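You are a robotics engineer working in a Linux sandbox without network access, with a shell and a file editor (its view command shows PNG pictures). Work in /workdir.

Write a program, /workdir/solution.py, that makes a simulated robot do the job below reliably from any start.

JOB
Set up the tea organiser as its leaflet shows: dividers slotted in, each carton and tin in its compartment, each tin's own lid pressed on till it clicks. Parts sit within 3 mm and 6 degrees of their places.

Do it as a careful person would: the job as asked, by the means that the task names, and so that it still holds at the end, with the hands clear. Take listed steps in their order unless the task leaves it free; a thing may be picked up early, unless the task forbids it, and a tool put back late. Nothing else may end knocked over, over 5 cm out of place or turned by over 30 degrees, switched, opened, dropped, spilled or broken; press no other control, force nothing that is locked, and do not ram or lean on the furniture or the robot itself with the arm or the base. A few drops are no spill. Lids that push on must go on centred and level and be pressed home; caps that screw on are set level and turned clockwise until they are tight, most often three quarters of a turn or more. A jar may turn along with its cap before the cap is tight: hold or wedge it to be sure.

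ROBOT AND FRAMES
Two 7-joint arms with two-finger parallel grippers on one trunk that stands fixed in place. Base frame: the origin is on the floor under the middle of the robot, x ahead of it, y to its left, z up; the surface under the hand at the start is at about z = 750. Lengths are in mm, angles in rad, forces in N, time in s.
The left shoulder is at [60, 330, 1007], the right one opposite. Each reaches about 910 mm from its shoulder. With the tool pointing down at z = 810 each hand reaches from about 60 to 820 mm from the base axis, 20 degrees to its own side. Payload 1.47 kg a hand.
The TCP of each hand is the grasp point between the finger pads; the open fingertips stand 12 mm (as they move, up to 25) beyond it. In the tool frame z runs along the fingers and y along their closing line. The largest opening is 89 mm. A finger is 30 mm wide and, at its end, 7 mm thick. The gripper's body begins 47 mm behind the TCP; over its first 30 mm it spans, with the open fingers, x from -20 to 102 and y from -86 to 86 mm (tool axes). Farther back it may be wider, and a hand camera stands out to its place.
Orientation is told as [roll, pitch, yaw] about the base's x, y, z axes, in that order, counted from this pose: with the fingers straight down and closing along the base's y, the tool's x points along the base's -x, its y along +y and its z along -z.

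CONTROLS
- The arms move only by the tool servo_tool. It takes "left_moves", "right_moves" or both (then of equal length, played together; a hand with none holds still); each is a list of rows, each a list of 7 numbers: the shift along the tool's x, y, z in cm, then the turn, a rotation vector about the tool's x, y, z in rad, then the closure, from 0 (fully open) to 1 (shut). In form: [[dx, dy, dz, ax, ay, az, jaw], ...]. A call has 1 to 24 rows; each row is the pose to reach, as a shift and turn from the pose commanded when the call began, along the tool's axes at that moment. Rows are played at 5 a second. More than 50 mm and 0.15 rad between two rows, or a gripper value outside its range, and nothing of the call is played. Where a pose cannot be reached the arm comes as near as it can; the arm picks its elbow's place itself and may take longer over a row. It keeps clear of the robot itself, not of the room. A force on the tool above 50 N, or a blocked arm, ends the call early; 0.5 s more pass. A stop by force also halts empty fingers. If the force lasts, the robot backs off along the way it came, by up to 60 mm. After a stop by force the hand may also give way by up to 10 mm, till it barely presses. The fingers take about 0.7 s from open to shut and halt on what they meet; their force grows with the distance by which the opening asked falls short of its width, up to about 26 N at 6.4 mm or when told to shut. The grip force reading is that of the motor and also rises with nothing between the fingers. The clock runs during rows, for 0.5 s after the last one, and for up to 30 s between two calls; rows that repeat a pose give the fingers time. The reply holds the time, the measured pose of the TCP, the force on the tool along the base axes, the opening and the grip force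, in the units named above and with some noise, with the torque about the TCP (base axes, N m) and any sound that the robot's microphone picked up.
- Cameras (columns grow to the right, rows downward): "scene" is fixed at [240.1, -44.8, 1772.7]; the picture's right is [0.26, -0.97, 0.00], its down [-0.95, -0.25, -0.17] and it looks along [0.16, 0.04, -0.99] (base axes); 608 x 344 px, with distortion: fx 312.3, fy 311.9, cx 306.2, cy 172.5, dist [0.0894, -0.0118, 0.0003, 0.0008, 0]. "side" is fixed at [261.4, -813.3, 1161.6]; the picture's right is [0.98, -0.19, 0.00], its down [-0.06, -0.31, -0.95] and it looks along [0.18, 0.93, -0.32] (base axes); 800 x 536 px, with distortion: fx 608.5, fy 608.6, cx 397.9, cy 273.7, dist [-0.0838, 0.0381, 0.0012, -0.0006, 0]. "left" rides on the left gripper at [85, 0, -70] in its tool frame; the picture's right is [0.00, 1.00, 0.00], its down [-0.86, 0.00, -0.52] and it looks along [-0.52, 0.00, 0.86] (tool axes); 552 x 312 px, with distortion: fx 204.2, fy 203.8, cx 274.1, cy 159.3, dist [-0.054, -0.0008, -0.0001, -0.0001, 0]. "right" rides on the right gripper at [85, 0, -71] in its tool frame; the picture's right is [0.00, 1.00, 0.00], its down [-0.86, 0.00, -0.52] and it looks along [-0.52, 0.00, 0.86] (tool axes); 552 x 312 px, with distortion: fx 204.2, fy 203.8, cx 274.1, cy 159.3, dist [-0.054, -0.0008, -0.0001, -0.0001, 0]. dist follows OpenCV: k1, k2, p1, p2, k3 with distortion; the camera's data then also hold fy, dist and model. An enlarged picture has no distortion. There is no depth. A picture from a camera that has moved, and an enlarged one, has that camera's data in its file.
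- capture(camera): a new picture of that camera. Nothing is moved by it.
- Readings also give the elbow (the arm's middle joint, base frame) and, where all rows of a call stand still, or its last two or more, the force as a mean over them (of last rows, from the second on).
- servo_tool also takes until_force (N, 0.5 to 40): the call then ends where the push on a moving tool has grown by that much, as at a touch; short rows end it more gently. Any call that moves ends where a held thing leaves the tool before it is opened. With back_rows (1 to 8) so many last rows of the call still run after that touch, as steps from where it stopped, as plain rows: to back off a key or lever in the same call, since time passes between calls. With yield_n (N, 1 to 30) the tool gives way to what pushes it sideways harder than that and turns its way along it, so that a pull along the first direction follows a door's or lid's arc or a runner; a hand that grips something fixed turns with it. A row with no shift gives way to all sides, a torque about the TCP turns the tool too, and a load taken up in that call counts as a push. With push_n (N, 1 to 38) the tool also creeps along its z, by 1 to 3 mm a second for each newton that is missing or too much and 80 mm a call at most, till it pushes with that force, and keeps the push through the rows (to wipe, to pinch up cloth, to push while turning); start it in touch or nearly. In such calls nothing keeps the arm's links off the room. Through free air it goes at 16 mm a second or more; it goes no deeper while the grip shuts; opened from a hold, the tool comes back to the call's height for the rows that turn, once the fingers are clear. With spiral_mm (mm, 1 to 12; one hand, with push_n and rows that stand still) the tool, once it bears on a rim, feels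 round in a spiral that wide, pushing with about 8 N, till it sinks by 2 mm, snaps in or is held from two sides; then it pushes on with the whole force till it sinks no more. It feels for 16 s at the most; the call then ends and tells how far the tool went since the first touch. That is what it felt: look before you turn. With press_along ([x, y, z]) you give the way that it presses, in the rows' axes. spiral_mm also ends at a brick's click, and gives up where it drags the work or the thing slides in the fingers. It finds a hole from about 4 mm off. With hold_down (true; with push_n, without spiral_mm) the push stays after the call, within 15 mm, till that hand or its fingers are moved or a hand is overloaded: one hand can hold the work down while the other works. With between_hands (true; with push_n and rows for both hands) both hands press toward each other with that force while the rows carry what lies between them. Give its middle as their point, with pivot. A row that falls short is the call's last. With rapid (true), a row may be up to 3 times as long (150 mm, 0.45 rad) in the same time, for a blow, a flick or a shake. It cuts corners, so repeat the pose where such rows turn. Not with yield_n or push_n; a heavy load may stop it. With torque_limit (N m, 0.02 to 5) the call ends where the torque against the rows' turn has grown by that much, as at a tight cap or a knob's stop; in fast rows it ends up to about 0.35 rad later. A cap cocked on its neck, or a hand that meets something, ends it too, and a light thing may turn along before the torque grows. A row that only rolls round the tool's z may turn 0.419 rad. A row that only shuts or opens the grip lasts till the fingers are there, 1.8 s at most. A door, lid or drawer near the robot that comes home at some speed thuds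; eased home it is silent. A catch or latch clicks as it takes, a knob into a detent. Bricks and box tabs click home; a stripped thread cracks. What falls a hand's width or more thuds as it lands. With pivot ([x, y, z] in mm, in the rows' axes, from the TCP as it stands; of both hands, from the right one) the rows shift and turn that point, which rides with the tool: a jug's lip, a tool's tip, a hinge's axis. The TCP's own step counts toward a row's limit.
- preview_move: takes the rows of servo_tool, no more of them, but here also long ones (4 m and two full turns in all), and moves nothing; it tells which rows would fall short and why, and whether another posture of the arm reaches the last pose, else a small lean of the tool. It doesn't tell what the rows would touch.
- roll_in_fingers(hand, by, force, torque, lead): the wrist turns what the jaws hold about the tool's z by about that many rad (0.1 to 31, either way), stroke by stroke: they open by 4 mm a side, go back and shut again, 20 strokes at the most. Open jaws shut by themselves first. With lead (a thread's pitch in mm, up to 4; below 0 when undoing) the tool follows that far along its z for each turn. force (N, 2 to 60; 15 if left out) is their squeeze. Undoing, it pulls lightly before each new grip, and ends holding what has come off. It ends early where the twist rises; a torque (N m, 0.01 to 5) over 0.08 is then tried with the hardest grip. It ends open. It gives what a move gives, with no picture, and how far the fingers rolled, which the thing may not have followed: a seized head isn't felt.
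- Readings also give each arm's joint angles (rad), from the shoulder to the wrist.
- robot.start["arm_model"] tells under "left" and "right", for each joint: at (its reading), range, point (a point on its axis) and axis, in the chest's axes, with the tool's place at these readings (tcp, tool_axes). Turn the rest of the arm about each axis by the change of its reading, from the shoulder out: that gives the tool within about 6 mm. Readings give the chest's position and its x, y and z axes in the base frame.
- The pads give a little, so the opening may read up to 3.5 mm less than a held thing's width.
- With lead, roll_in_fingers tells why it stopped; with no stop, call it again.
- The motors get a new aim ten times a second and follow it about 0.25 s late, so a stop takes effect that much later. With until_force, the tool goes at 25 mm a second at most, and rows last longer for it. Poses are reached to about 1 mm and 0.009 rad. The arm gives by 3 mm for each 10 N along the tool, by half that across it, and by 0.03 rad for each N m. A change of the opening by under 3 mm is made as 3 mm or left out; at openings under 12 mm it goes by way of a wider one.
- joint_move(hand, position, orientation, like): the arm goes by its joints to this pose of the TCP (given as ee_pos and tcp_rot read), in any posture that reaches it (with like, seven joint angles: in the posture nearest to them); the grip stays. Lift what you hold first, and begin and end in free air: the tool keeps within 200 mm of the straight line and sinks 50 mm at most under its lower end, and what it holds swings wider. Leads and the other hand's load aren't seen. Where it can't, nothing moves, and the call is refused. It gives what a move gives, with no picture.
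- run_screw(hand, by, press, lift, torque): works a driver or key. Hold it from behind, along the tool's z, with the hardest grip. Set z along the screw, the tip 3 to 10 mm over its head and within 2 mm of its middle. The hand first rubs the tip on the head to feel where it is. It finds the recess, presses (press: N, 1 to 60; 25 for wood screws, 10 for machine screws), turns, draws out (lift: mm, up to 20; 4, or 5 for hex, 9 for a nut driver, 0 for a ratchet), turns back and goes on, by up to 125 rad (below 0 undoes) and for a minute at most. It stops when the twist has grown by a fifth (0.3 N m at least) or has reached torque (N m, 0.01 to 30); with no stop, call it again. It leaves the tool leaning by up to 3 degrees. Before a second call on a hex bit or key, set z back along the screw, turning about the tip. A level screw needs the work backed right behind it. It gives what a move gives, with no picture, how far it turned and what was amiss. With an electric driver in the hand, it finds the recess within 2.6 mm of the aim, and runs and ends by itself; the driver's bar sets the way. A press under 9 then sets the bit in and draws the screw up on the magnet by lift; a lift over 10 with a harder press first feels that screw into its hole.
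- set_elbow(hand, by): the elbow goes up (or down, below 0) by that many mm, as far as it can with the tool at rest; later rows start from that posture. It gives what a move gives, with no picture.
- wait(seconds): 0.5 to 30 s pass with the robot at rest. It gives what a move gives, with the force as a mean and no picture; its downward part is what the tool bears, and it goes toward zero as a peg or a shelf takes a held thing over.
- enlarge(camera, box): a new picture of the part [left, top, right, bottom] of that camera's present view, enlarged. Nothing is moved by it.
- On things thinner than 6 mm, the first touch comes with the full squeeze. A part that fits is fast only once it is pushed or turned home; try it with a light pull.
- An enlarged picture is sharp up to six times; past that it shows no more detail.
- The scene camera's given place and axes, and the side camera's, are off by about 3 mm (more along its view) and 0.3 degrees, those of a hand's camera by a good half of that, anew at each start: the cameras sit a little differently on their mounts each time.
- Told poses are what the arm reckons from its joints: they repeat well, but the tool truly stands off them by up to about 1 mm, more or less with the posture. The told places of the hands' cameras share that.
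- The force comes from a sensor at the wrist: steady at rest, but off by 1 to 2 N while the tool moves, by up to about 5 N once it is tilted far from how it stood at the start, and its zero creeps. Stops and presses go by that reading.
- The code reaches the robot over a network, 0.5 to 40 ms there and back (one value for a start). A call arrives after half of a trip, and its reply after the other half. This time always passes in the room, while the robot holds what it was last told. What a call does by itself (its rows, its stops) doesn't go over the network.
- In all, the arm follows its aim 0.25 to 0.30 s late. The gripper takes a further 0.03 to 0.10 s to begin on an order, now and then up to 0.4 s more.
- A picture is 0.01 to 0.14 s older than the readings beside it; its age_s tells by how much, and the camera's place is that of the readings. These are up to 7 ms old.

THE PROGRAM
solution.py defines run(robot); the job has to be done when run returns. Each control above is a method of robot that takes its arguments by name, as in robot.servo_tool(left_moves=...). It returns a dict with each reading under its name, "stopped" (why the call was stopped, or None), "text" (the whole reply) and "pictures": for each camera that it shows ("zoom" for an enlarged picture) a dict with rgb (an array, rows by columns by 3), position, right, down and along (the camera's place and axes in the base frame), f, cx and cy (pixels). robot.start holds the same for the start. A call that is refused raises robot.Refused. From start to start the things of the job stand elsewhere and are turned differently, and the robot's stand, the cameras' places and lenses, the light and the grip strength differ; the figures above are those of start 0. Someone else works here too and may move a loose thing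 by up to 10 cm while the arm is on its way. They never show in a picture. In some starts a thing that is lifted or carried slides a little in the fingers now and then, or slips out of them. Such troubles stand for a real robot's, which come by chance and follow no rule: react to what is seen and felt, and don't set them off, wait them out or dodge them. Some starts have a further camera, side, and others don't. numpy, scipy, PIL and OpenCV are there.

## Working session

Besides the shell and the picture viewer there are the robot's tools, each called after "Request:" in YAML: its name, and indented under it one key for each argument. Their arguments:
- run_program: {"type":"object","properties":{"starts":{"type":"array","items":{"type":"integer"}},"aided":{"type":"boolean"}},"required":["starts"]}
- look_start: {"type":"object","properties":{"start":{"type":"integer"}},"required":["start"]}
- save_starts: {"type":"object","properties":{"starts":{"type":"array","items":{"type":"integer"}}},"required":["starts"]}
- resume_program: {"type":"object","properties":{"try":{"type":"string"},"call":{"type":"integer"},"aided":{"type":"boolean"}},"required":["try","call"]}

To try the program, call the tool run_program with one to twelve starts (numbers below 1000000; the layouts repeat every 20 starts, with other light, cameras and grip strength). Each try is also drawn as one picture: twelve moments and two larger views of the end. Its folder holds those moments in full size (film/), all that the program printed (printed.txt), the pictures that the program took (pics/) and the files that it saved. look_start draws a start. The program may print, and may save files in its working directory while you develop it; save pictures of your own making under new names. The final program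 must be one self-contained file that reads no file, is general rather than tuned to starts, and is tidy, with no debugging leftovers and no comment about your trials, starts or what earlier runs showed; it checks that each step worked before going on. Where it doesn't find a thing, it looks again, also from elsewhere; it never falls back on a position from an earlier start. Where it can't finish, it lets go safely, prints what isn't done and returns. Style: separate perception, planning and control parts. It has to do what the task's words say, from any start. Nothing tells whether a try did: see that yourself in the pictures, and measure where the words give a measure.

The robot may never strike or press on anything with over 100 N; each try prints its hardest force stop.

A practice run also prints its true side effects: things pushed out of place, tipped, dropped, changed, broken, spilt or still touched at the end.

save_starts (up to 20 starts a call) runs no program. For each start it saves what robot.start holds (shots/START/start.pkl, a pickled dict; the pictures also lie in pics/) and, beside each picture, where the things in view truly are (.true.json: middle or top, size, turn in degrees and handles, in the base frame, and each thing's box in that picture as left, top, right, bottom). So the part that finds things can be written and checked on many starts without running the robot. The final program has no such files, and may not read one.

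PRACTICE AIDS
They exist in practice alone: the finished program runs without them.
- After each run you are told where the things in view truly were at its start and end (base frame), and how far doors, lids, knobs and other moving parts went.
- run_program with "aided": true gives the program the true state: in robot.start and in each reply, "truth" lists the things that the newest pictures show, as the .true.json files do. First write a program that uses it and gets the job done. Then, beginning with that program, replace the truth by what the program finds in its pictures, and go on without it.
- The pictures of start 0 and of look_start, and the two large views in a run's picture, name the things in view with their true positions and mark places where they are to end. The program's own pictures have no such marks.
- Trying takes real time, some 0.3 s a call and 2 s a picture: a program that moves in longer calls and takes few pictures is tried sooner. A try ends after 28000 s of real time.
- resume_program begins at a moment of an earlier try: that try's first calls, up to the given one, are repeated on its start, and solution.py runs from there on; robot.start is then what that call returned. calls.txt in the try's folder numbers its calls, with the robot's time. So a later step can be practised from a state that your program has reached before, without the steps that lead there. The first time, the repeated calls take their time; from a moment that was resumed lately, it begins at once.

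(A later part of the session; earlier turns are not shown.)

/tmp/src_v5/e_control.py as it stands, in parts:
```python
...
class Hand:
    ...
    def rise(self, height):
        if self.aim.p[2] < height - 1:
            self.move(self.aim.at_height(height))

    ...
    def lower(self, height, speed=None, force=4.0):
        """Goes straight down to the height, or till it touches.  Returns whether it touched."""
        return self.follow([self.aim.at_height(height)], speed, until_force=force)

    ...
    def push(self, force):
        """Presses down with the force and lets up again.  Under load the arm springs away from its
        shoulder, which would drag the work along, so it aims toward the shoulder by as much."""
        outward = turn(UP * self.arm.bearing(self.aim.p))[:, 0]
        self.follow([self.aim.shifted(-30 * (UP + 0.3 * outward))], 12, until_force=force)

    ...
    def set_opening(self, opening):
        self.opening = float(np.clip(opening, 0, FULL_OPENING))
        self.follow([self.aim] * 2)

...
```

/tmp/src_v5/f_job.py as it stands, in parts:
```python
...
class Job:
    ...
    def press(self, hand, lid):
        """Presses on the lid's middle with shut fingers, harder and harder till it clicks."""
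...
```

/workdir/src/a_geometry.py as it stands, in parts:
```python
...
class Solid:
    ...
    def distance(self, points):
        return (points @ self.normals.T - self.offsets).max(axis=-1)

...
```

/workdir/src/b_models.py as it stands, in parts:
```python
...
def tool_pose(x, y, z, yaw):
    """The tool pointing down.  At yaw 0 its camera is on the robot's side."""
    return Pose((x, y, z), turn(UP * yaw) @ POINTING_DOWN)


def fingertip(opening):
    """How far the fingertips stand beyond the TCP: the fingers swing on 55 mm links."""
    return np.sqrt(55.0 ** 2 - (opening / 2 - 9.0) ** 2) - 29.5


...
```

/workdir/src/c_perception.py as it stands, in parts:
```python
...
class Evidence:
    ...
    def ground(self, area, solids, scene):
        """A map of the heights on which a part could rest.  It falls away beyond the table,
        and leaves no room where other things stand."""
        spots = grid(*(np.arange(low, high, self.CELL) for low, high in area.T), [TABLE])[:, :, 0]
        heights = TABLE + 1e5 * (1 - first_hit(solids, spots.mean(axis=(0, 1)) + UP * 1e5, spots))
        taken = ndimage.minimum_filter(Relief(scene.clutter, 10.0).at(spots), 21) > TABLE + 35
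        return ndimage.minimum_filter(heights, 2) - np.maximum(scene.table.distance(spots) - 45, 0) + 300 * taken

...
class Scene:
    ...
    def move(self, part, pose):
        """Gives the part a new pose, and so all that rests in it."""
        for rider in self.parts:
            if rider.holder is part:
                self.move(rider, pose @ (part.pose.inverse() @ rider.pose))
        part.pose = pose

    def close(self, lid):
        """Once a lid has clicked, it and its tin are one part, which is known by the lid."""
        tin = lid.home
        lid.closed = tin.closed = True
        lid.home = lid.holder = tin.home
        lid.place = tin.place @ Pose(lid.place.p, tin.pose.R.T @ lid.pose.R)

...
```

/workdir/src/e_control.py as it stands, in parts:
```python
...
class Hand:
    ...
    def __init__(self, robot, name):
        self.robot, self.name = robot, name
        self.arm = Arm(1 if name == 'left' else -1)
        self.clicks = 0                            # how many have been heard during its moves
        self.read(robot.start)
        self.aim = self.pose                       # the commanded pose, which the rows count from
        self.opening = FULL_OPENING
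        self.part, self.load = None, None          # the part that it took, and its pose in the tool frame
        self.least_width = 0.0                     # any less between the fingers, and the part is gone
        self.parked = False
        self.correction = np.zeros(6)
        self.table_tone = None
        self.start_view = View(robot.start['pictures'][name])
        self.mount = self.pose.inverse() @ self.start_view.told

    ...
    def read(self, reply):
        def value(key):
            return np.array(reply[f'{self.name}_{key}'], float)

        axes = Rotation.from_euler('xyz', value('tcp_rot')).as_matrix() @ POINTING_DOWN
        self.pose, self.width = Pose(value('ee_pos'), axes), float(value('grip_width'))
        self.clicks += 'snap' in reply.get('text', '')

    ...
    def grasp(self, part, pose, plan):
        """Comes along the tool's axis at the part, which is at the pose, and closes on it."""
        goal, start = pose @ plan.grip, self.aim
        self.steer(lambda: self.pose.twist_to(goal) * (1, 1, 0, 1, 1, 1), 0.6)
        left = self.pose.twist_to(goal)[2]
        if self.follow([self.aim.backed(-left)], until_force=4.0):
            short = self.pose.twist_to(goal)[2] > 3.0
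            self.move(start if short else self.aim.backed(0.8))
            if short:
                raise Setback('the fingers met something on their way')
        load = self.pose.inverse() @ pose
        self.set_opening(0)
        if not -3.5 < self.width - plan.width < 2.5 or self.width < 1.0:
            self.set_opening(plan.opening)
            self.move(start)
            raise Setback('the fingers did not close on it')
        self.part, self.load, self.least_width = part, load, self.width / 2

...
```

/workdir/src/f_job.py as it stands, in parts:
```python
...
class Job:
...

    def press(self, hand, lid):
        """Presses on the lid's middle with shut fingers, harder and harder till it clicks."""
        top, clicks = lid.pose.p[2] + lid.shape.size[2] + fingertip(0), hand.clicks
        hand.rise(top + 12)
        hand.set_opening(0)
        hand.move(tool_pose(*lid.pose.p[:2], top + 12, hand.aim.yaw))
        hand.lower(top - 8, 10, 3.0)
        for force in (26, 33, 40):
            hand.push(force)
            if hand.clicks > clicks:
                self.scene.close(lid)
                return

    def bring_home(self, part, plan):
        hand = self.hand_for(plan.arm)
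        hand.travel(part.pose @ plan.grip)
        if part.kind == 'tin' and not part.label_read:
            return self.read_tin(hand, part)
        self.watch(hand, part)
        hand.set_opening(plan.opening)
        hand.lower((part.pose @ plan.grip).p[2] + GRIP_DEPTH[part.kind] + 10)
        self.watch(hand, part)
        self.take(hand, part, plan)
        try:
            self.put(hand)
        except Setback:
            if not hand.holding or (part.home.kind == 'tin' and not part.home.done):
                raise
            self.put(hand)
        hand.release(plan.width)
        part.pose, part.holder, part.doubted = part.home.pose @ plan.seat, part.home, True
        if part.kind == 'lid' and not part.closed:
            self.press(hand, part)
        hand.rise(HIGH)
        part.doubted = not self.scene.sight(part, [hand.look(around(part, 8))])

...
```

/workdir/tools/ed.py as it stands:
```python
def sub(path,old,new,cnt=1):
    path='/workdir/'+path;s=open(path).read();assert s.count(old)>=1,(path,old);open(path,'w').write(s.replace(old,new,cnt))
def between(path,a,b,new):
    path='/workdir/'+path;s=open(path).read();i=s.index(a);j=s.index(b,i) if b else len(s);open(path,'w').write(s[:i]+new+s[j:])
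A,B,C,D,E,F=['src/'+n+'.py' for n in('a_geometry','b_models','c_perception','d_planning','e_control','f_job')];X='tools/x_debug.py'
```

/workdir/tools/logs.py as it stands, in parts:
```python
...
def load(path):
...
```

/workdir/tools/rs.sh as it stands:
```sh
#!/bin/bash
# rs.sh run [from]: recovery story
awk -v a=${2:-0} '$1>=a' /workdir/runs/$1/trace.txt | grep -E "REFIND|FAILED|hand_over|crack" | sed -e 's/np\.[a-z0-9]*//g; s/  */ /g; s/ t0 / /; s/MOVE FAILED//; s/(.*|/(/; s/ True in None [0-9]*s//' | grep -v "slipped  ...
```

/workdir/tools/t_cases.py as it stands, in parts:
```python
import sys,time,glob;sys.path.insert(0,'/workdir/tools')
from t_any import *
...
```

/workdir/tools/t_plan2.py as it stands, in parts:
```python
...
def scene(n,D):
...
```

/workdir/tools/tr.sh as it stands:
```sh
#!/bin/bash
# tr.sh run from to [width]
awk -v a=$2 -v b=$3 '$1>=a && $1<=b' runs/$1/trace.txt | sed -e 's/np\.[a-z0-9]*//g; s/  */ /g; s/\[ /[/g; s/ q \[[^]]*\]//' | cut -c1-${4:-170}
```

```bash
cd /workdir && tools/tr.sh 030_start28 366 420 190 | grep -vE "SETBACK|watch|locate_held"; python3 - <<'E'
import pickle
t=pickle.load(open('/workdir/runs/030_start28/texts.pkl','rb'));print(t[399][:900])
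E
```

```text
366 t586 s r 2 [417.5, 51.4, 839.2] [0.002, -0.004, 2.501] w 59.5 F [0.3, 0.2, -0.3] [-0.03, 0.06, 0.01] 
367 t586 s r 2 [416.6, 51.5, 862.4] [0.0, -0.004, 2.501] w 59.5 F [0.1, -0.1, -0.1] [0.02, 0.03, 0.02] 
368 t588 s r 2 [416.7, 51.5, 862.4] [0.0, -0.004, 2.501] w 0.0 F [0.1, -0.3, -0.1] [0.05, 0.03, 0.02] 
369 t589 s r 2 [416.6, 51.5, 862.4] [0.0, -0.004, 2.501] w 0.0 F [0.2, -0.5, -0.4] [0.08, 0.05, 0.03] 
370 t591 s r 11 {'until_force': 3.0} [416.6, 51.2, 849.8] [0.002, -0.004, 2.501] w 0.0 F [0.4, -0.3, 0.2] [0.01, 0.1, 0.02] stopped in row 10 (right hand): the force on the tool changed by a
371 t594 s r 14 {'until_force': 26} [415.9, 50.8, 848.5] [-0.005, 0.007, 2.501] w 0.0 F [0.0, -0.4, 2.6] [-0.02, 0.1, 0.02] stopped in row 9 (right hand): the force on the tool changed by as
371 t594 press right green lid(416.8 51.5 815.0|135.1 t0.0) -> None
372 t595 s r 4 [416.4, 50.5, 948.3] [-0.002, 0.001, 2.501] w 0.0 F [0.3, 0.1, -0.2] [0.0, 0.07, 0.02] 
373 t0 sight green lid(416.8 51.8 815.0|135.0 t0.0) -> True
373 t0 bring_home green lid(416.8 51.8 815.0|135.0 t0.0) -> None
373 t0 plan_move red lid(575.8 215.2 750.0|0.1 t0.0) -> plan L w55 gap 5.0 grip(0.0 0.0 24.7|157.5 t180.0) dir[0. 0. -1.]
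374 t598 j r 0 [338.9, -470.8, 1059.7] [0.002, 0.0, 1.218] w 0.0 F [0.6, -0.3, -0.1] [0.05, 0.13, 0.01] 
375 t601 j l 0 [575.9, 214.9, 949.0] [0.002, -0.005, 2.749] w 88.8 F [0.0, -0.8, -0.2] [0.13, -0.02, -0.02] 
376 t0 sight red lid(576.5 214.7 750.0|-0.1 t0.0) -> True
377 t602 s l 2 [575.8, 215.0, 948.9] [0.002, 0.004, 2.751] w 64.7 F [0.0, -0.7, -0.2] [0.12, -0.01, -0.01] 
378 t609 s l 4 {'until_force': 4.0} [575.9, 215.4, 793.6] [0.002, 0.004, 2.751] w 64.7 F [0.1, -0.9, -0.1] [0.14, 0.0, -0.01] 
379 t0 sight red lid(576.4 214.3 750.0|-0.2 t0.0) -> True
379 t0 misfit [0.75 0.76 0. 1.99 -4.01 5.31]
380 t610 s l 3 [576.0, 214.3, 793.0] [0.002, 0.004, 2.751] w 64.7 F [0.0, -0.7, 0.0] [0.12, 0.0, 0.0] 
380 t610 misfit [0.24 -0.21 0. 1.99 -4.01 5.31]
381 t611 s l 1 {'until_force': 4.0} [576.2, 214.3, 775.1] [0.002, 0.004, 2.751] w 64.7 F [-0.1, -1.0, 0.0] [0.16, -0.02, -0.01] 
382 t612 s l 2 [576.0, 214.6, 774.8] [0.002, 0.004, 2.751] w 54.0 F [-0.1, -0.9, 0.1] [0.14, -0.03, -0.01] 
382 t612 take left red lidNone -> None
383 t618 s l 24 [415.0, 115.8, 908.3] [0.003, 0.002, 2.37] w 54.0 F [0.2, -1.0, -0.2] [0.16, 0.0, -0.01] 
384 t619 s l 1 [415.1, 115.3, 907.8] [0.003, 0.002, 2.37] w 54.0 F [0.1, -0.9, -0.2] [0.15, 0.01, -0.01] 
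385 t0 LOAD red lid change [0. -0.6 0.7 0. 0. -0. ] err [0.1 -0.2 -0.1] tilt 0 0.1
386 t0 sight red tin(415.8 116.1 756.0|-89.7 t0.0) -> True
387 t0 sight red tin(415.9 116.1 756.0|-89.8 t0.0) -> True
387 t0 misfit [-0.42 -1.53 0.43 0.98 1.99 4.62]
388 t620 s l 3 [415.8, 116.0, 907.8] [0.003, 0.002, 2.37] w 54.0 F [-0.2, -1.0, -0.4] [0.15, -0.04, 0.0] 
389 t0 sight red tin(415.8 116.2 756.0|-89.9 t0.0) -> True
389 t0 misfit [-0.53 -0.58 0.44 0.98 1.99 6.64]
390 t621 s l 3 [415.9, 116.5, 907.5] [0.002, 0.002, 2.37] w 54.0 F [0.1, -1.0, -0.4] [0.16, 0.0, -0.01] 
391 t0 sight red tin(415.9 116.3 756.0|-90.0 t0.0) -> True
391 t0 misfit [-0.25 -0.22 0.14 -0.03 1.99 8.66]
392 t627 s l 24 {'until_force': 4.0} [415.7, 116.5, 860.5] [0.003, 0.002, 2.368] w 54.0 F [0.0, -1.2, -0.1] [0.17, -0.01, 0.01] 
393 t628 s l 6 {'until_force': 4.0} [416.4, 117.0, 849.3] [0.003, 0.001, 2.37] w 54.0 F [-0.1, -1.0, -0.2] [0.17, -0.02, -0.01] 
394 t631 s l 16 {'until_force': 3.0} [416.0, 116.7, 839.6] [0.004, 0.002, 2.369] w 54.0 F [-0.1, -1.0, 0.4] [0.15, -0.02, 0.0] stopped in row 11 (left hand): the force on the tool changed by
394 t631 put left -> None
395 t632 s l 2 [415.9, 116.8, 839.6] [0.004, 0.002, 2.369] w 59.1 F [-0.1, -1.0, 0.0] [0.16, -0.03, -0.01] 
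396 t633 s l 2 [415.8, 116.8, 863.2] [0.004, 0.004, 2.369] w 59.1 F [0.0, -0.9, -0.1] [0.16, -0.01, 0.0] 
397 t635 s l 2 [415.9, 116.9, 863.2] [0.004, 0.002, 2.37] w 0.0 F [0.0, -1.1, -0.2] [0.17, -0.01, 0.0] 
398 t636 s l 2 [415.9, 116.9, 863.2] [0.004, 0.002, 2.37] w 0.0 F [0.0, -1.1, -0.2] [0.18, -0.01, -0.01] 
399 t638 s l 11 {'until_force': 3.0} [415.3, 116.4, 849.9] [0.004, 0.002, 2.368] w 0.0 F [-0.2, -1.2, 0.6] [0.17, 0.02, -0.01] stopped in row 9 (left hand): the force on the tool changed by 
400 t640 s l 14 {'until_force': 26} [416.5, 115.2, 849.8] [0.002, 0.002, 2.37] w 0.0 F [-0.5, -1.0, 3.2] [0.18, 0.02, 0.0] stopped in row 6 (left hand): the force on the tool changed by as m
400 t640 press left red lid(415.9 116.3 815.0|-22.5 t0.0) -> None
401 t641 s l 4 [415.0, 115.4, 948.3] [-0.005, -0.002, 2.37] w 0.0 F [-0.3, -1.2, -0.3] [0.18, -0.04, -0.01] 
402 t0 sight red lid(418.1 116.9 815.0|-22.7 t0.0) -> True
402 t0 bring_home red lid(418.1 116.9 815.0|-22.7 t0.0) -> None
402 t0 plan_move red lid(418.1 116.9 815.0|-22.7 t0.0) -> plan R w55 gap 2.3 grip(-5.3 0.7 26.4|-7.5 t173.1) dir[-0.12 0.02 -0.99]
403 t645 j l 0 [339.9, 470.2, 1059.5] [0.002, 0.0, -2.909] w 0.0 F [-0.1, -1.0, 0.0] [0.16, -0.02, -0.01] 
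404 t649 j r 0 [413.6, 119.9, 949.9] [0.0, 0.122, -0.526] w 0.0 F [0.0, -0.1, 0.3] [0.02, 0.02, 0.01] 
405 t0 sight red lid(418.3 116.3 815.0|-22.8 t0.0) -> True
406 t650 s r 2 [413.8, 119.5, 949.7] [0.0, 0.122, -0.527] w 59.1 F [-0.3, 0.0, -0.2] [0.01, -0.01, 0.01] 
407 t654 s r 3 {'until_force': 4.0} [413.6, 119.5, 860.2] [0.0, 0.122, -0.527] w 59.1 F [0.4, -0.1, -0.2] [0.02, 0.1, 0.02] 
408 t0 sight red lid(418.1 116.4 815.0|-22.9 t0.0) -> True
408 t0 misfit [-2.39 -0.43 0. -0.41 -2. 3.33]
409 t656 s r 3 [415.3, 117.8, 859.8] [0.0, 0.122, -0.527] w 59.1 F [0.3, 0.2, -0.1] [-0.03, 0.08, 0.03] 
409 t656 misfit [-0.03 0.19 0. -0.41 -2. 3.33]
410 t657 s r 1 {'until_force': 4.0} [413.1, 119.4, 840.6] [0.0, 0.122, -0.527] w 59.1 F [0.1, 0.2, -0.1] [-0.02, 0.03, 0.02] 
411 t659 s r 2 [413.0, 119.3, 841.3] [0.0, 0.122, -0.527] w 54.3 F [0.2, -0.1, -0.3] [0.03, 0.06, 0.03] 
411 t659 take right red lidNone -> None
412 t661 s r 8 [410.1, 118.3, 909.2] [0.0, 0.122, -0.501] w 54.3 F [0.0, 0.3, -0.7] [-0.03, 0.03, 0.02] 
413 t0 LOAD red lid change [0.1 0.1 -0.3 -0. -0. -0. ] err [0.3 0.5 0.8] tilt 0 0.0
414 t0 sight organiser(449.0 51.4 750.0|-89.0 t0.0) -> True
415 t0 sight organiser(449.1 51.4 750.0|-89.0 t0.0) -> True
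415 t0 misfit [-0.03 0.44 0.35 -0.29 0. 2.34]
416 t667 s r 24 {'until_force': 4.0} [409.6, 118.5, 860.9] [0.0, 0.122, -0.501] w 54.3 F [0.4, -0.3, -0.5] [0.05, 0.09, 0.01] 
417 t669 s r 5 {'until_force': 4.0} [409.7, 118.2, 850.6] [0.0, 0.122, -0.501] w 54.3 F [0.1, 0.1, -0.5] [-0.01, 0.04, 0.02] 
418 t672 s r 16 {'until_force': 3.0} [409.9, 119.0, 841.2] [0.0, 0.122, -0.501] w 54.3 F [0.0, 0.3, 0.1] [-0.03, 0.03, 0.03] stopped in row 12 (right hand): the force on the tool changed by 
418 t672 put right -> None
419 t673 s r 2 [409.9, 119.0, 841.2] [0.0, 0.122, -0.501] w 59.5 F [0.3, 0.3, -0.3] [-0.02, 0.06, 0.03] 
420 t674 s r 4 [409.6, 119.0, 949.5] [0.002, 0.122, -0.501] w 59.5 F [0.0, 0.4, 0.1] [-0.05, 0.03, 0.02] 
clock: 638.1
left_ee_pos: [415.3, 116.4, 849.9]
left_tcp_rot: [0.004, 0.002, 2.368]
left_contact_force: [-0.2, -1.2, 0.6]
left_moment: [0.17, 0.02, -0.01]
left_grip_width: 0.0
left_grip_force: 20.2
left_joint angles: [-0.812, -0.002, 1.351, 2.412, 0.009, 0.73, -0.239]
left_elbow: [105.0, 303.1, 1299.9]
right_ee_pos: [340.2, -470.1, 1060.2]
right_tcp_rot: [0.0, -0.002, 1.218]
right_contact_force: [0.2, 0.0, -0.2]
right_moment: [0.0, 0.05, 0.01]
right_grip_width: 0.0
right_grip_force: 22.5
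right_joint angles: [-0.634, -0.572, 0.126, 2.29, 0.07, 1.422, 1.386]
right_elbow: [-29.0, -256.9, 1281.9]
left joints allow a turn about the tool's z of: [3.491, -4.014]
chest position: [-0.0, 0.1, 1007.2]
chest axes: [[1.0, 0.0, 0.0], [0.0, 1.0, 0.0], [0.0, 0.0, 1.0]]
heard: snap
stopped in row 9 (left hand): the force on the tool changed by as much as was asked; the commanded pose now lies on the row'
```

```bash
cd /workdir && grep -hE "snap" runs/*/trace.txt | sed -E "s/.*\{'until_force': ([0-9.]+)\}.*stopped in row ([0-9]+).*/F\1 row\2/" | cut -c1-40 | sort | uniq -c | sort -k2 | head -30; grep -HE "snap" runs/*/trace.txt | grep -v "until_force': 26" | sed -e 's/np\.[a-z0-9]*//g; s/  */ /g; s/ q \[[^]]*\]//' | cut -c1-200; echo; grep -h -B1 "until_force': 26" runs/03*/trace.txt runs/029*/trace.txt| grep -v '^--' | sed -E "s/.*force': ([0-9.]+)\} \[[^,]*, [^,]*, ([0-9.]+)\].*F \[[^,]*, [^,]*, ([-0-9.]+)\].*row ([0-9]+).*/\1:\2 f\3 r\4/" | paste - - | paste - - - 
```

```text
      1 280 t475    s r 2  [500.2, -31.5, 839.5]
      1 287 t486    s r 8 {'push_n': 22} [420.5,
      1 309 t526    s r 2  [416.0, 74.3, 837.9] 
      1 311 t528    s l 8 {'push_n': 22} [514.9,
      1 323 t501    s r 2  [406.5, 7.6, 837.7] [
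      1 332 t532    s r 8 {'push_n': 22} [490.9,
      1 333 t568    s r 2  [491.6, -95.9, 839.6]
      1 342 t584    s l 8 {'push_n': 22} [419.9,
      1 353 t570    s l 2  [492.0, 27.1, 838.2] 
      1 355 t557    s r 8 {'push_n': 22} [400.3,
      1 378 t597    s l 2  [413.5, -57.2, 838.0]
      1 384 t623    s l 8 {'push_n': 22} [490.4,
     20 F26 row10
     18 F26 row11
     17 F26 row12
      3 F26 row13
      1 F26 row7
      4 F26 row8
     12 F26 row9
      2 F3.0 row9
runs/018_start3/trace.txt:287 t486 s r 8 {'push_n': 22} [420.5, 10.1, 848.8] [0.006, -0.007, 0.005] w 0.0 F [-3.5, -3.8, 21.3] [-0.04, 0.23, 0.03] heard: snap
runs/018_start3/trace.txt:309 t526 s r 2 [416.0, 74.3, 837.9] [0.004, 0.005, -0.778] w 59.7 F [0.3, 0.0, 0.6] [0.0, 0.06, 0.02] heard: snap
runs/018_start3/trace.txt:342 t584 s l 8 {'push_n': 22} [419.9, -60.6, 848.3] [-0.01, -0.005, 0.662] w 0.0 F [-3.2, 4.5, 22.6] [0.11, 0.34, -0.03] heard: snap
runs/018_start5/trace.txt:323 t501 s r 2 [406.5, 7.6, 837.7] [-0.002, -0.002, -3.033] w 59.2 F [0.1, -0.2, -0.5] [0.02, 0.02, -0.02] heard: snap
runs/018_start5/trace.txt:355 t557 s r 8 {'push_n': 22} [400.3, 73.7, 848.3] [0.012, -0.004, -0.668] w 0.0 F [-3.0, -5.3, 21.1] [-0.08, 0.12, -0.03] heard: snap
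runs/018_start5/trace.txt:378 t597 s l 2 [413.5, -57.2, 838.0] [-0.002, 0.0, 0.772] w 59.6 F [-0.8, 0.1, 0.3] [0.01, -0.12, 0.0] heard: snap
runs/018_start6/trace.txt:332 t532 s r 8 {'push_n': 22} [490.9, -35.8, 848.2] [-0.002, 0.005, 3.128] w 0.0 F [-3.6, -2.8, 21.7] [-0.08, 0.13, 0.02] heard: snap
runs/018_start6/trace.txt:353 t570 s l 2 [492.0, 27.1, 838.2] [-0.007, -0.002, 2.471] w 59.6 F [0.3, -1.1, -0.4] [0.15, 0.07, -0.03] heard: snap
runs/018_start6/trace.txt:384 t623 s l 8 {'push_n': 22} [490.4, -106.0, 848.7] [0.014, 0.003, -2.374] w 0.0 F [-3.5, 2.1, 23.4] [0.41, 0.03, 0.0] heard: snap
runs/018_start7/trace.txt:280 t475 s r 2 [500.2, -31.5, 839.5] [-0.002, 0.122, -2.632] w 59.7 F [0.0, -0.4, 0.0] [0.02, 0.01, -0.03] heard: snap
runs/018_start7/trace.txt:311 t528 s l 8 {'push_n': 22} [514.9, 31.2, 848.3] [-0.003, 0.005, 2.211] w 0.0 F [-3.9, 4.0, 22.8] [0.17, 0.26, -0.01] heard: snap
runs/018_start7/trace.txt:333 t568 s r 2 [491.6, -95.9, 839.6] [0.0, 0.126, -2.635] w 59.7 F [0.0, -0.4, -0.1] [0.03, 0.02, -0.02] heard: snap
runs/027_start5/trace.txt:554 t1000 s l 11 {'until_force': 3.0} [399.2, 70.9, 850.0] [0.0, -0.002, 2.604] w 0.0 F [-0.2, 0.4, 0.9] [-0.03, -0.01, 0.0] stopped in row 9 (left hand): the force on the to
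runs/030_start28/trace.txt:399 t638 s l 11 {'until_force': 3.0} [415.3, 116.4, 849.9] [0.004, 0.002, 2.368] w 0.0 F [-0.2, -1.2, 0.6] [0.17, 0.02, -0.01] stopped in row 9 (left hand): the force on the

3.0:850.1 f1.4 r9	26:849.0 f2.6 r9	3.0:850.0 f1.1 r10	26:848.9 f3.5 r10	3.0:850.0 f0.8 r9	26:848.9 f2.4 r11
3.0:849.8 f0.2 r10	26:848.5 f2.6 r9	3.0:849.9 f0.6 r9	26:849.8 f3.2 r6	3.0:849.9 f0.5 r10	26:848.8 f2.3 r10
3.0:850.7 f0.7 r9	26:849.6 f2.9 r8	3.0:850.8 f0.8 r9	26:849.5 f1.7 r10	3.0:850.8 f1.2 r9	26:849.3 f3.3 r8
3.0:849.8 f0.7 r10	26:848.4 f2.6 r11	3.0:850.4 f0.6 r8	26:849.2 f2.5 r10	3.0:850.5 f0.5 r10	26:849.3 f2.2 r11
3.0:850.0 f0.2 r10	26:848.9 f2.2 r9	3.0:850.0 f0.1 r9	26:848.7 f0.7 r8	3.0:850.2 f1.3 r9	26:848.8 f3.0 r11
3.0:850.2 f0.6 r10	26:848.8 f2.9 r11	3.0:850.2 f1.0 r9	26:848.8 f2.1 r12	3.0:850.1 f0.2 r10	26:848.8 f2.0 r12
3.0:850.1 f0.7 r9	26:848.9 f2.8 r11	3.0:850.1 f1.1 r9	26:848.8 f2.9 r13	3.0:849.8 f0.7 r9	26:848.6 f3.2 r11
3.0:849.6 f0.6 r10	26:848.4 f2.4 r12	3.0:849.5 f0.8 r9	26:848.3 f2.5 r13	3.0:850.7 f0.9 r10	26:849.6 f1.8 r12
3.0:850.0 f0.6 r9	26:848.8 f2.5 r9	3.0:850.0 f0.6 r9	26:848.8 f1.6 r11	3.0:850.1 f1.0 r9	26:848.7 f2.3 r10
3.0:849.7 f0.2 r10	26:848.6 f2.3 r11	3.0:850.1 f0.1 r9	26:849.0 f1.4 r10	3.0:850.0 f0.2 r9	26:848.8 f1.9 r12
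```

```bash
cd /workdir && cat > /tmp/e.py <<'E'
import sys;sys.path.insert(0,'/workdir/tools')
from ed import *
sub(E,"        self.clicks = 0                            # how many have been heard during its moves\n","        self.clicked = False                       # whether a click was heard since it last took a part\n")
sub(E,"self.clicks += 'snap' in","self.clicked |= 'snap' in")
sub(E,"self.part, self.load, self.least_width = part, load, self.width / 2","self.part, self.load, self.least_width, self.clicked = part, load, self.width / 2, False")
between(F,"    def press(","    def bring_home",'''    def press(self, hand, lid):
        """Presses on the lid's middle with shut fingers, harder each time, till it clicks.
        It is not touched beforehand, so that it clicks under a push that takes it all the way home."""
        top = lid.pose.p[2] + lid.shape.size[2] + fingertip(0)
        hand.rise(top + 12)
        hand.set_opening(0)
        hand.move(tool_pose(*lid.pose.p[:2], top + 12, hand.aim.yaw))
        hand.lower(top + 1.5, 10, 3.0)
        for force in (26, 33, 40):
            hand.push(force)
            if hand.clicked:
                self.scene.close(lid)
                return

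''')
sub(C,"        return ndimage.minimum_filter(heights, 2) - np.maximum(scene.table.distance(spots) - 45, 0) + 300 * taken","        beyond = np.maximum(scene.table.distance(spots) - 45, 0)\n        return ndimage.minimum_filter(heights, 2) - beyond + 300 * taken")
E
python3 /tmp/e.py; grep -n "clicks" src/*.py tools/x_*.py; tools/rs.sh 030_start25 0 150; tools/tr.sh 030_start25 208 240 170 | grep -vE "SETBACK|watch|locate_held|sight"
```

```text
src/f_job.py:244:        """Presses on the lid's middle with shut fingers, harder each time, till it clicks.
src/f_job.py:245:        It is not touched beforehand, so that it clicks under a push that takes it all the way home."""
223 REFIND green tin(92.6 t90.0) err [-1.1 -0.7 -0. ] true [208.0, -208.0, 776.0] 3.0 90
236 t371  green tin the right hand does not come to its aim
243 REFIND green tin(92.3 t90.0) err [-0.8 0.1 0.1] true [208.0, -208.0, 776.0] 3.0 90
251 t398  green tin the fingers did not close on it
259 REFIND green tin(92.9 t90.0) err [-1. -0.4 0.1] true [208.0, -208.0, 776.0] 3.0 90
274 REFIND green tin(-72.2 t90.0) err [-0.8 -0. 10. ] true [144.0, -258.0, 766.0] -162.0 90
287 t465  green tin the right hand does not come to its aim
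295 REFIND green tin(-71.6 t90.0) err [-0.7 -0.8 10. ] true [144.0, -257.0, 766.0] -162.0 90
308 t499  green tin the right hand does not come to its aim
316 REFIND green tin(-71.5 t90.0) err [-0.4 -1. 10. ] true [144.0, -257.0, 766.0] -162.0 90
319 t526  green tin the hand met something on the way down
327 REFIND green tin(-71.6 t90.0) err [-0.8 -0.8 10. ] true [144.0, -257.0, 766.0] -162.0 90
340 t558  green tin the right hand does not come to its aim
343 t562  green tin the right arm met something
344 t562  green tin the right arm met something
345 t563  green tin the right arm met something
348 t566  green tin the right arm met something
351 t569  green tin the right arm met something
209 t329 s r 2 [259.8, -205.0, 948.9] [0.0, 0.003, -1.258] w 62.2 F [-0.6, -0.4, 0.6] [0.06, -0.09, 0.0] 
210 t333 s r 3 {'until_force': 4.0} [260.1, -204.9, 849.5] [-0.002, 0.003, -1.258] w 62.2 F [-0.1, -0.3, 0.1] [0.04, -0.03, 0.0] 
211 t0 misfit [0.09 0.29 0. -2.01 -3. 4.24]
212 t335 s r 1 {'until_force': 4.0} [260.0, -205.6, 821.4] [0.0, 0.005, -1.258] w 62.2 F [-0.2, -0.4, 0.6] [0.05, -0.03, 0.0] 
213 t336 s r 2 [259.9, -205.6, 821.5] [0.0, 0.005, -1.258] w 51.1 F [-0.2, -0.4, 0.6] [0.04, -0.01, 0.0] 
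213 t336 take right green tinNone -> None
214 t339 s r 24 [302.7, -144.2, 883.4] [-0.007, 0.0, -0.974] w 0.0 F [-0.6, -0.2, 0.2] [0.05, -0.08, -0.01] stopped in row 12 (right hand): the held thing left the tool; 
214 t339 MOVE FAILED green tin it slipped out of the fingers
215 t340 s r 2 [302.9, -144.1, 883.3] [-0.007, 0.0, -0.974] w 56.2 F [-0.3, -0.1, 0.5] [0.01, -0.05, 0.0] 
216 t342 s r 3 [302.5, -143.9, 949.2] [-0.005, 0.0, -0.974] w 56.2 F [-0.3, -0.4, 0.4] [0.06, -0.05, -0.01] 
216 t342 let_go right -> None
217 t343 s r 2 [302.5, -143.9, 949.1] [-0.007, 0.0, -0.974] w 88.8 F [-0.6, -0.2, 0.4] [0.03, -0.1, -0.01] 
218 t344 j r 0 [256.5, -124.8, 968.7] [0.0, -0.002, -0.228] w 88.8 F [0.0, -0.5, 0.2] [0.06, -0.01, 0.0] 
220 t347 j r 0 [342.4, -112.7, 969.2] [0.0, -0.003, -2.492] w 88.8 F [-0.5, -0.4, 0.6] [0.06, -0.07, 0.0] 
222 t350 j r 0 [308.9, -193.6, 969.2] [0.0, -0.002, 1.548] w 88.8 F [-0.2, -0.4, 0.7] [0.06, -0.04, 0.0] 
223 t0 look_around right -> 
223 t0 REFIND green tin(205.4 -175.7 776.0|92.6 t90.0) True in None 6s err [-1.1 -0.7 -0. ] true [208.0, -208.0, 776.0] 3.0 90
223 t0 look_for green tin(205.4 -175.7 776.0|92.6 t90.0) -> None
223 t0 plan_rescue green tin(205.4 -175.7 776.0|92.6 t90.0) -> plan R w52 gap 5.0 grip(12.3 -7.1 47.2|-30.0 t135.0) dir[-0.61 0.35 -0.71]
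224 t361 s r 13 [217.7, -246.1, 953.4] [-0.131, -0.674, 1.698] w 88.8 F [-0.1, -0.3, 0.6] [-0.02, -0.03, -0.01] OUT 
225 t362 s r 2 [217.8, -246.1, 953.4] [-0.131, -0.674, 1.698] w 62.2 F [-0.1, -0.2, 0.3] [-0.01, -0.04, -0.02] 
226 t363 s r 4 {'until_force': 4.0} [217.8, -246.1, 953.4] [-0.131, -0.674, 1.698] w 62.2 F [-0.1, -0.4, 0.3] [0.01, -0.03, -0.02] OUT 
226 t363 misfit [82.82 27.43 0. 8.63 -107.3 -9.11]
227 t364 s r 5 [217.8, -246.1, 953.4] [-0.131, -0.674, 1.698] w 62.2 F [-0.4, -0.1, 0.4] [-0.02, -0.07, -0.05] OUT 
227 t364 misfit [82.82 27.43 0. 8.63 -107.3 -9.11]
228 t364 s r 5 [217.8, -246.1, 953.4] [-0.131, -0.674, 1.698] w 62.2 F [-0.2, -0.3, 0.2] [0.02, -0.05, -0.03] OUT 
228 t364 misfit [82.82 27.43 0. 8.63 -107.3 -9.11]
229 t365 s r 5 [217.8, -246.1, 953.4] [-0.131, -0.674, 1.698] w 62.2 F [-0.3, -0.3, 0.1] [0.01, -0.06, -0.04] OUT 
229 t365 misfit [82.82 27.43 0. 8.63 -107.3 -9.11]
230 t366 s r 5 [217.8, -246.1, 953.4] [-0.131, -0.674, 1.698] w 62.2 F [-0.1, -0.1, 0.1] [0.0, -0.04, -0.02] OUT 
230 t366 misfit [82.82 27.43 0. 8.63 -107.3 -9.11]
231 t367 s r 5 [217.8, -246.1, 953.4] [-0.131, -0.674, 1.698] w 62.2 F [-0.3, -0.3, 0.3] [0.0, -0.06, -0.04] OUT 
231 t367 misfit [82.82 27.43 0. 8.63 -107.3 -9.11]
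232 t368 s r 5 [217.8, -246.1, 953.4] [-0.131, -0.674, 1.698] w 62.2 F [-0.5, -0.2, 0.2] [0.0, -0.08, -0.06] OUT 
232 t368 misfit [82.82 27.43 0. 8.63 -107.3 -9.11]
233 t368 s r 5 [217.8, -246.1, 953.4] [-0.131, -0.674, 1.698] w 62.2 F [-0.1, -0.2, 0.1] [0.01, -0.04, -0.02] OUT 
233 t368 misfit [82.82 27.43 0. 8.63 -107.3 -9.11]
234 t369 s r 5 [217.8, -246.1, 953.4] [-0.131, -0.674, 1.698] w 62.2 F [-0.4, -0.1, 0.3] [-0.02, -0.07, -0.05] OUT 
234 t369 misfit [82.82 27.43 0. 8.63 -107.3 -9.11]
235 t370 s r 5 [217.8, -246.1, 953.4] [-0.131, -0.674, 1.698] w 62.2 F [-0.3, -0.5, 0.4] [0.02, -0.05, -0.03] OUT 
235 t370 misfit [82.82 27.43 0. 8.63 -107.3 -9.11]
236 t371 s r 5 [217.8, -246.1, 953.4] [-0.131, -0.674, 1.698] w 62.2 F [-0.6, -0.3, 0.1] [0.03, -0.09, -0.06] OUT 
236 t371 misfit [82.82 27.43 0. 8.63 -107.3 -9.11]
236 t371 MOVE FAILED green tin the right hand does not come to its aim
237 t372 s r 2 [217.8, -246.1, 953.4] [-0.131, -0.674, 1.698] w 88.8 F [-0.6, -0.2, -0.1] [0.03, -0.1, -0.07] 
238 t374 j r 0 [295.8, -220.1, 969.4] [-0.002, 0.001, 1.475] w 88.8 F [-0.4, -0.4, 0.6] [0.04, -0.06, 0.0] 
240 t377 j r 0 [260.0, -164.3, 969.5] [0.0, 0.002, -2.449] w 88.8 F [-0.3, -0.6, 0.5] [0.08, -0.05, -0.01] 
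```

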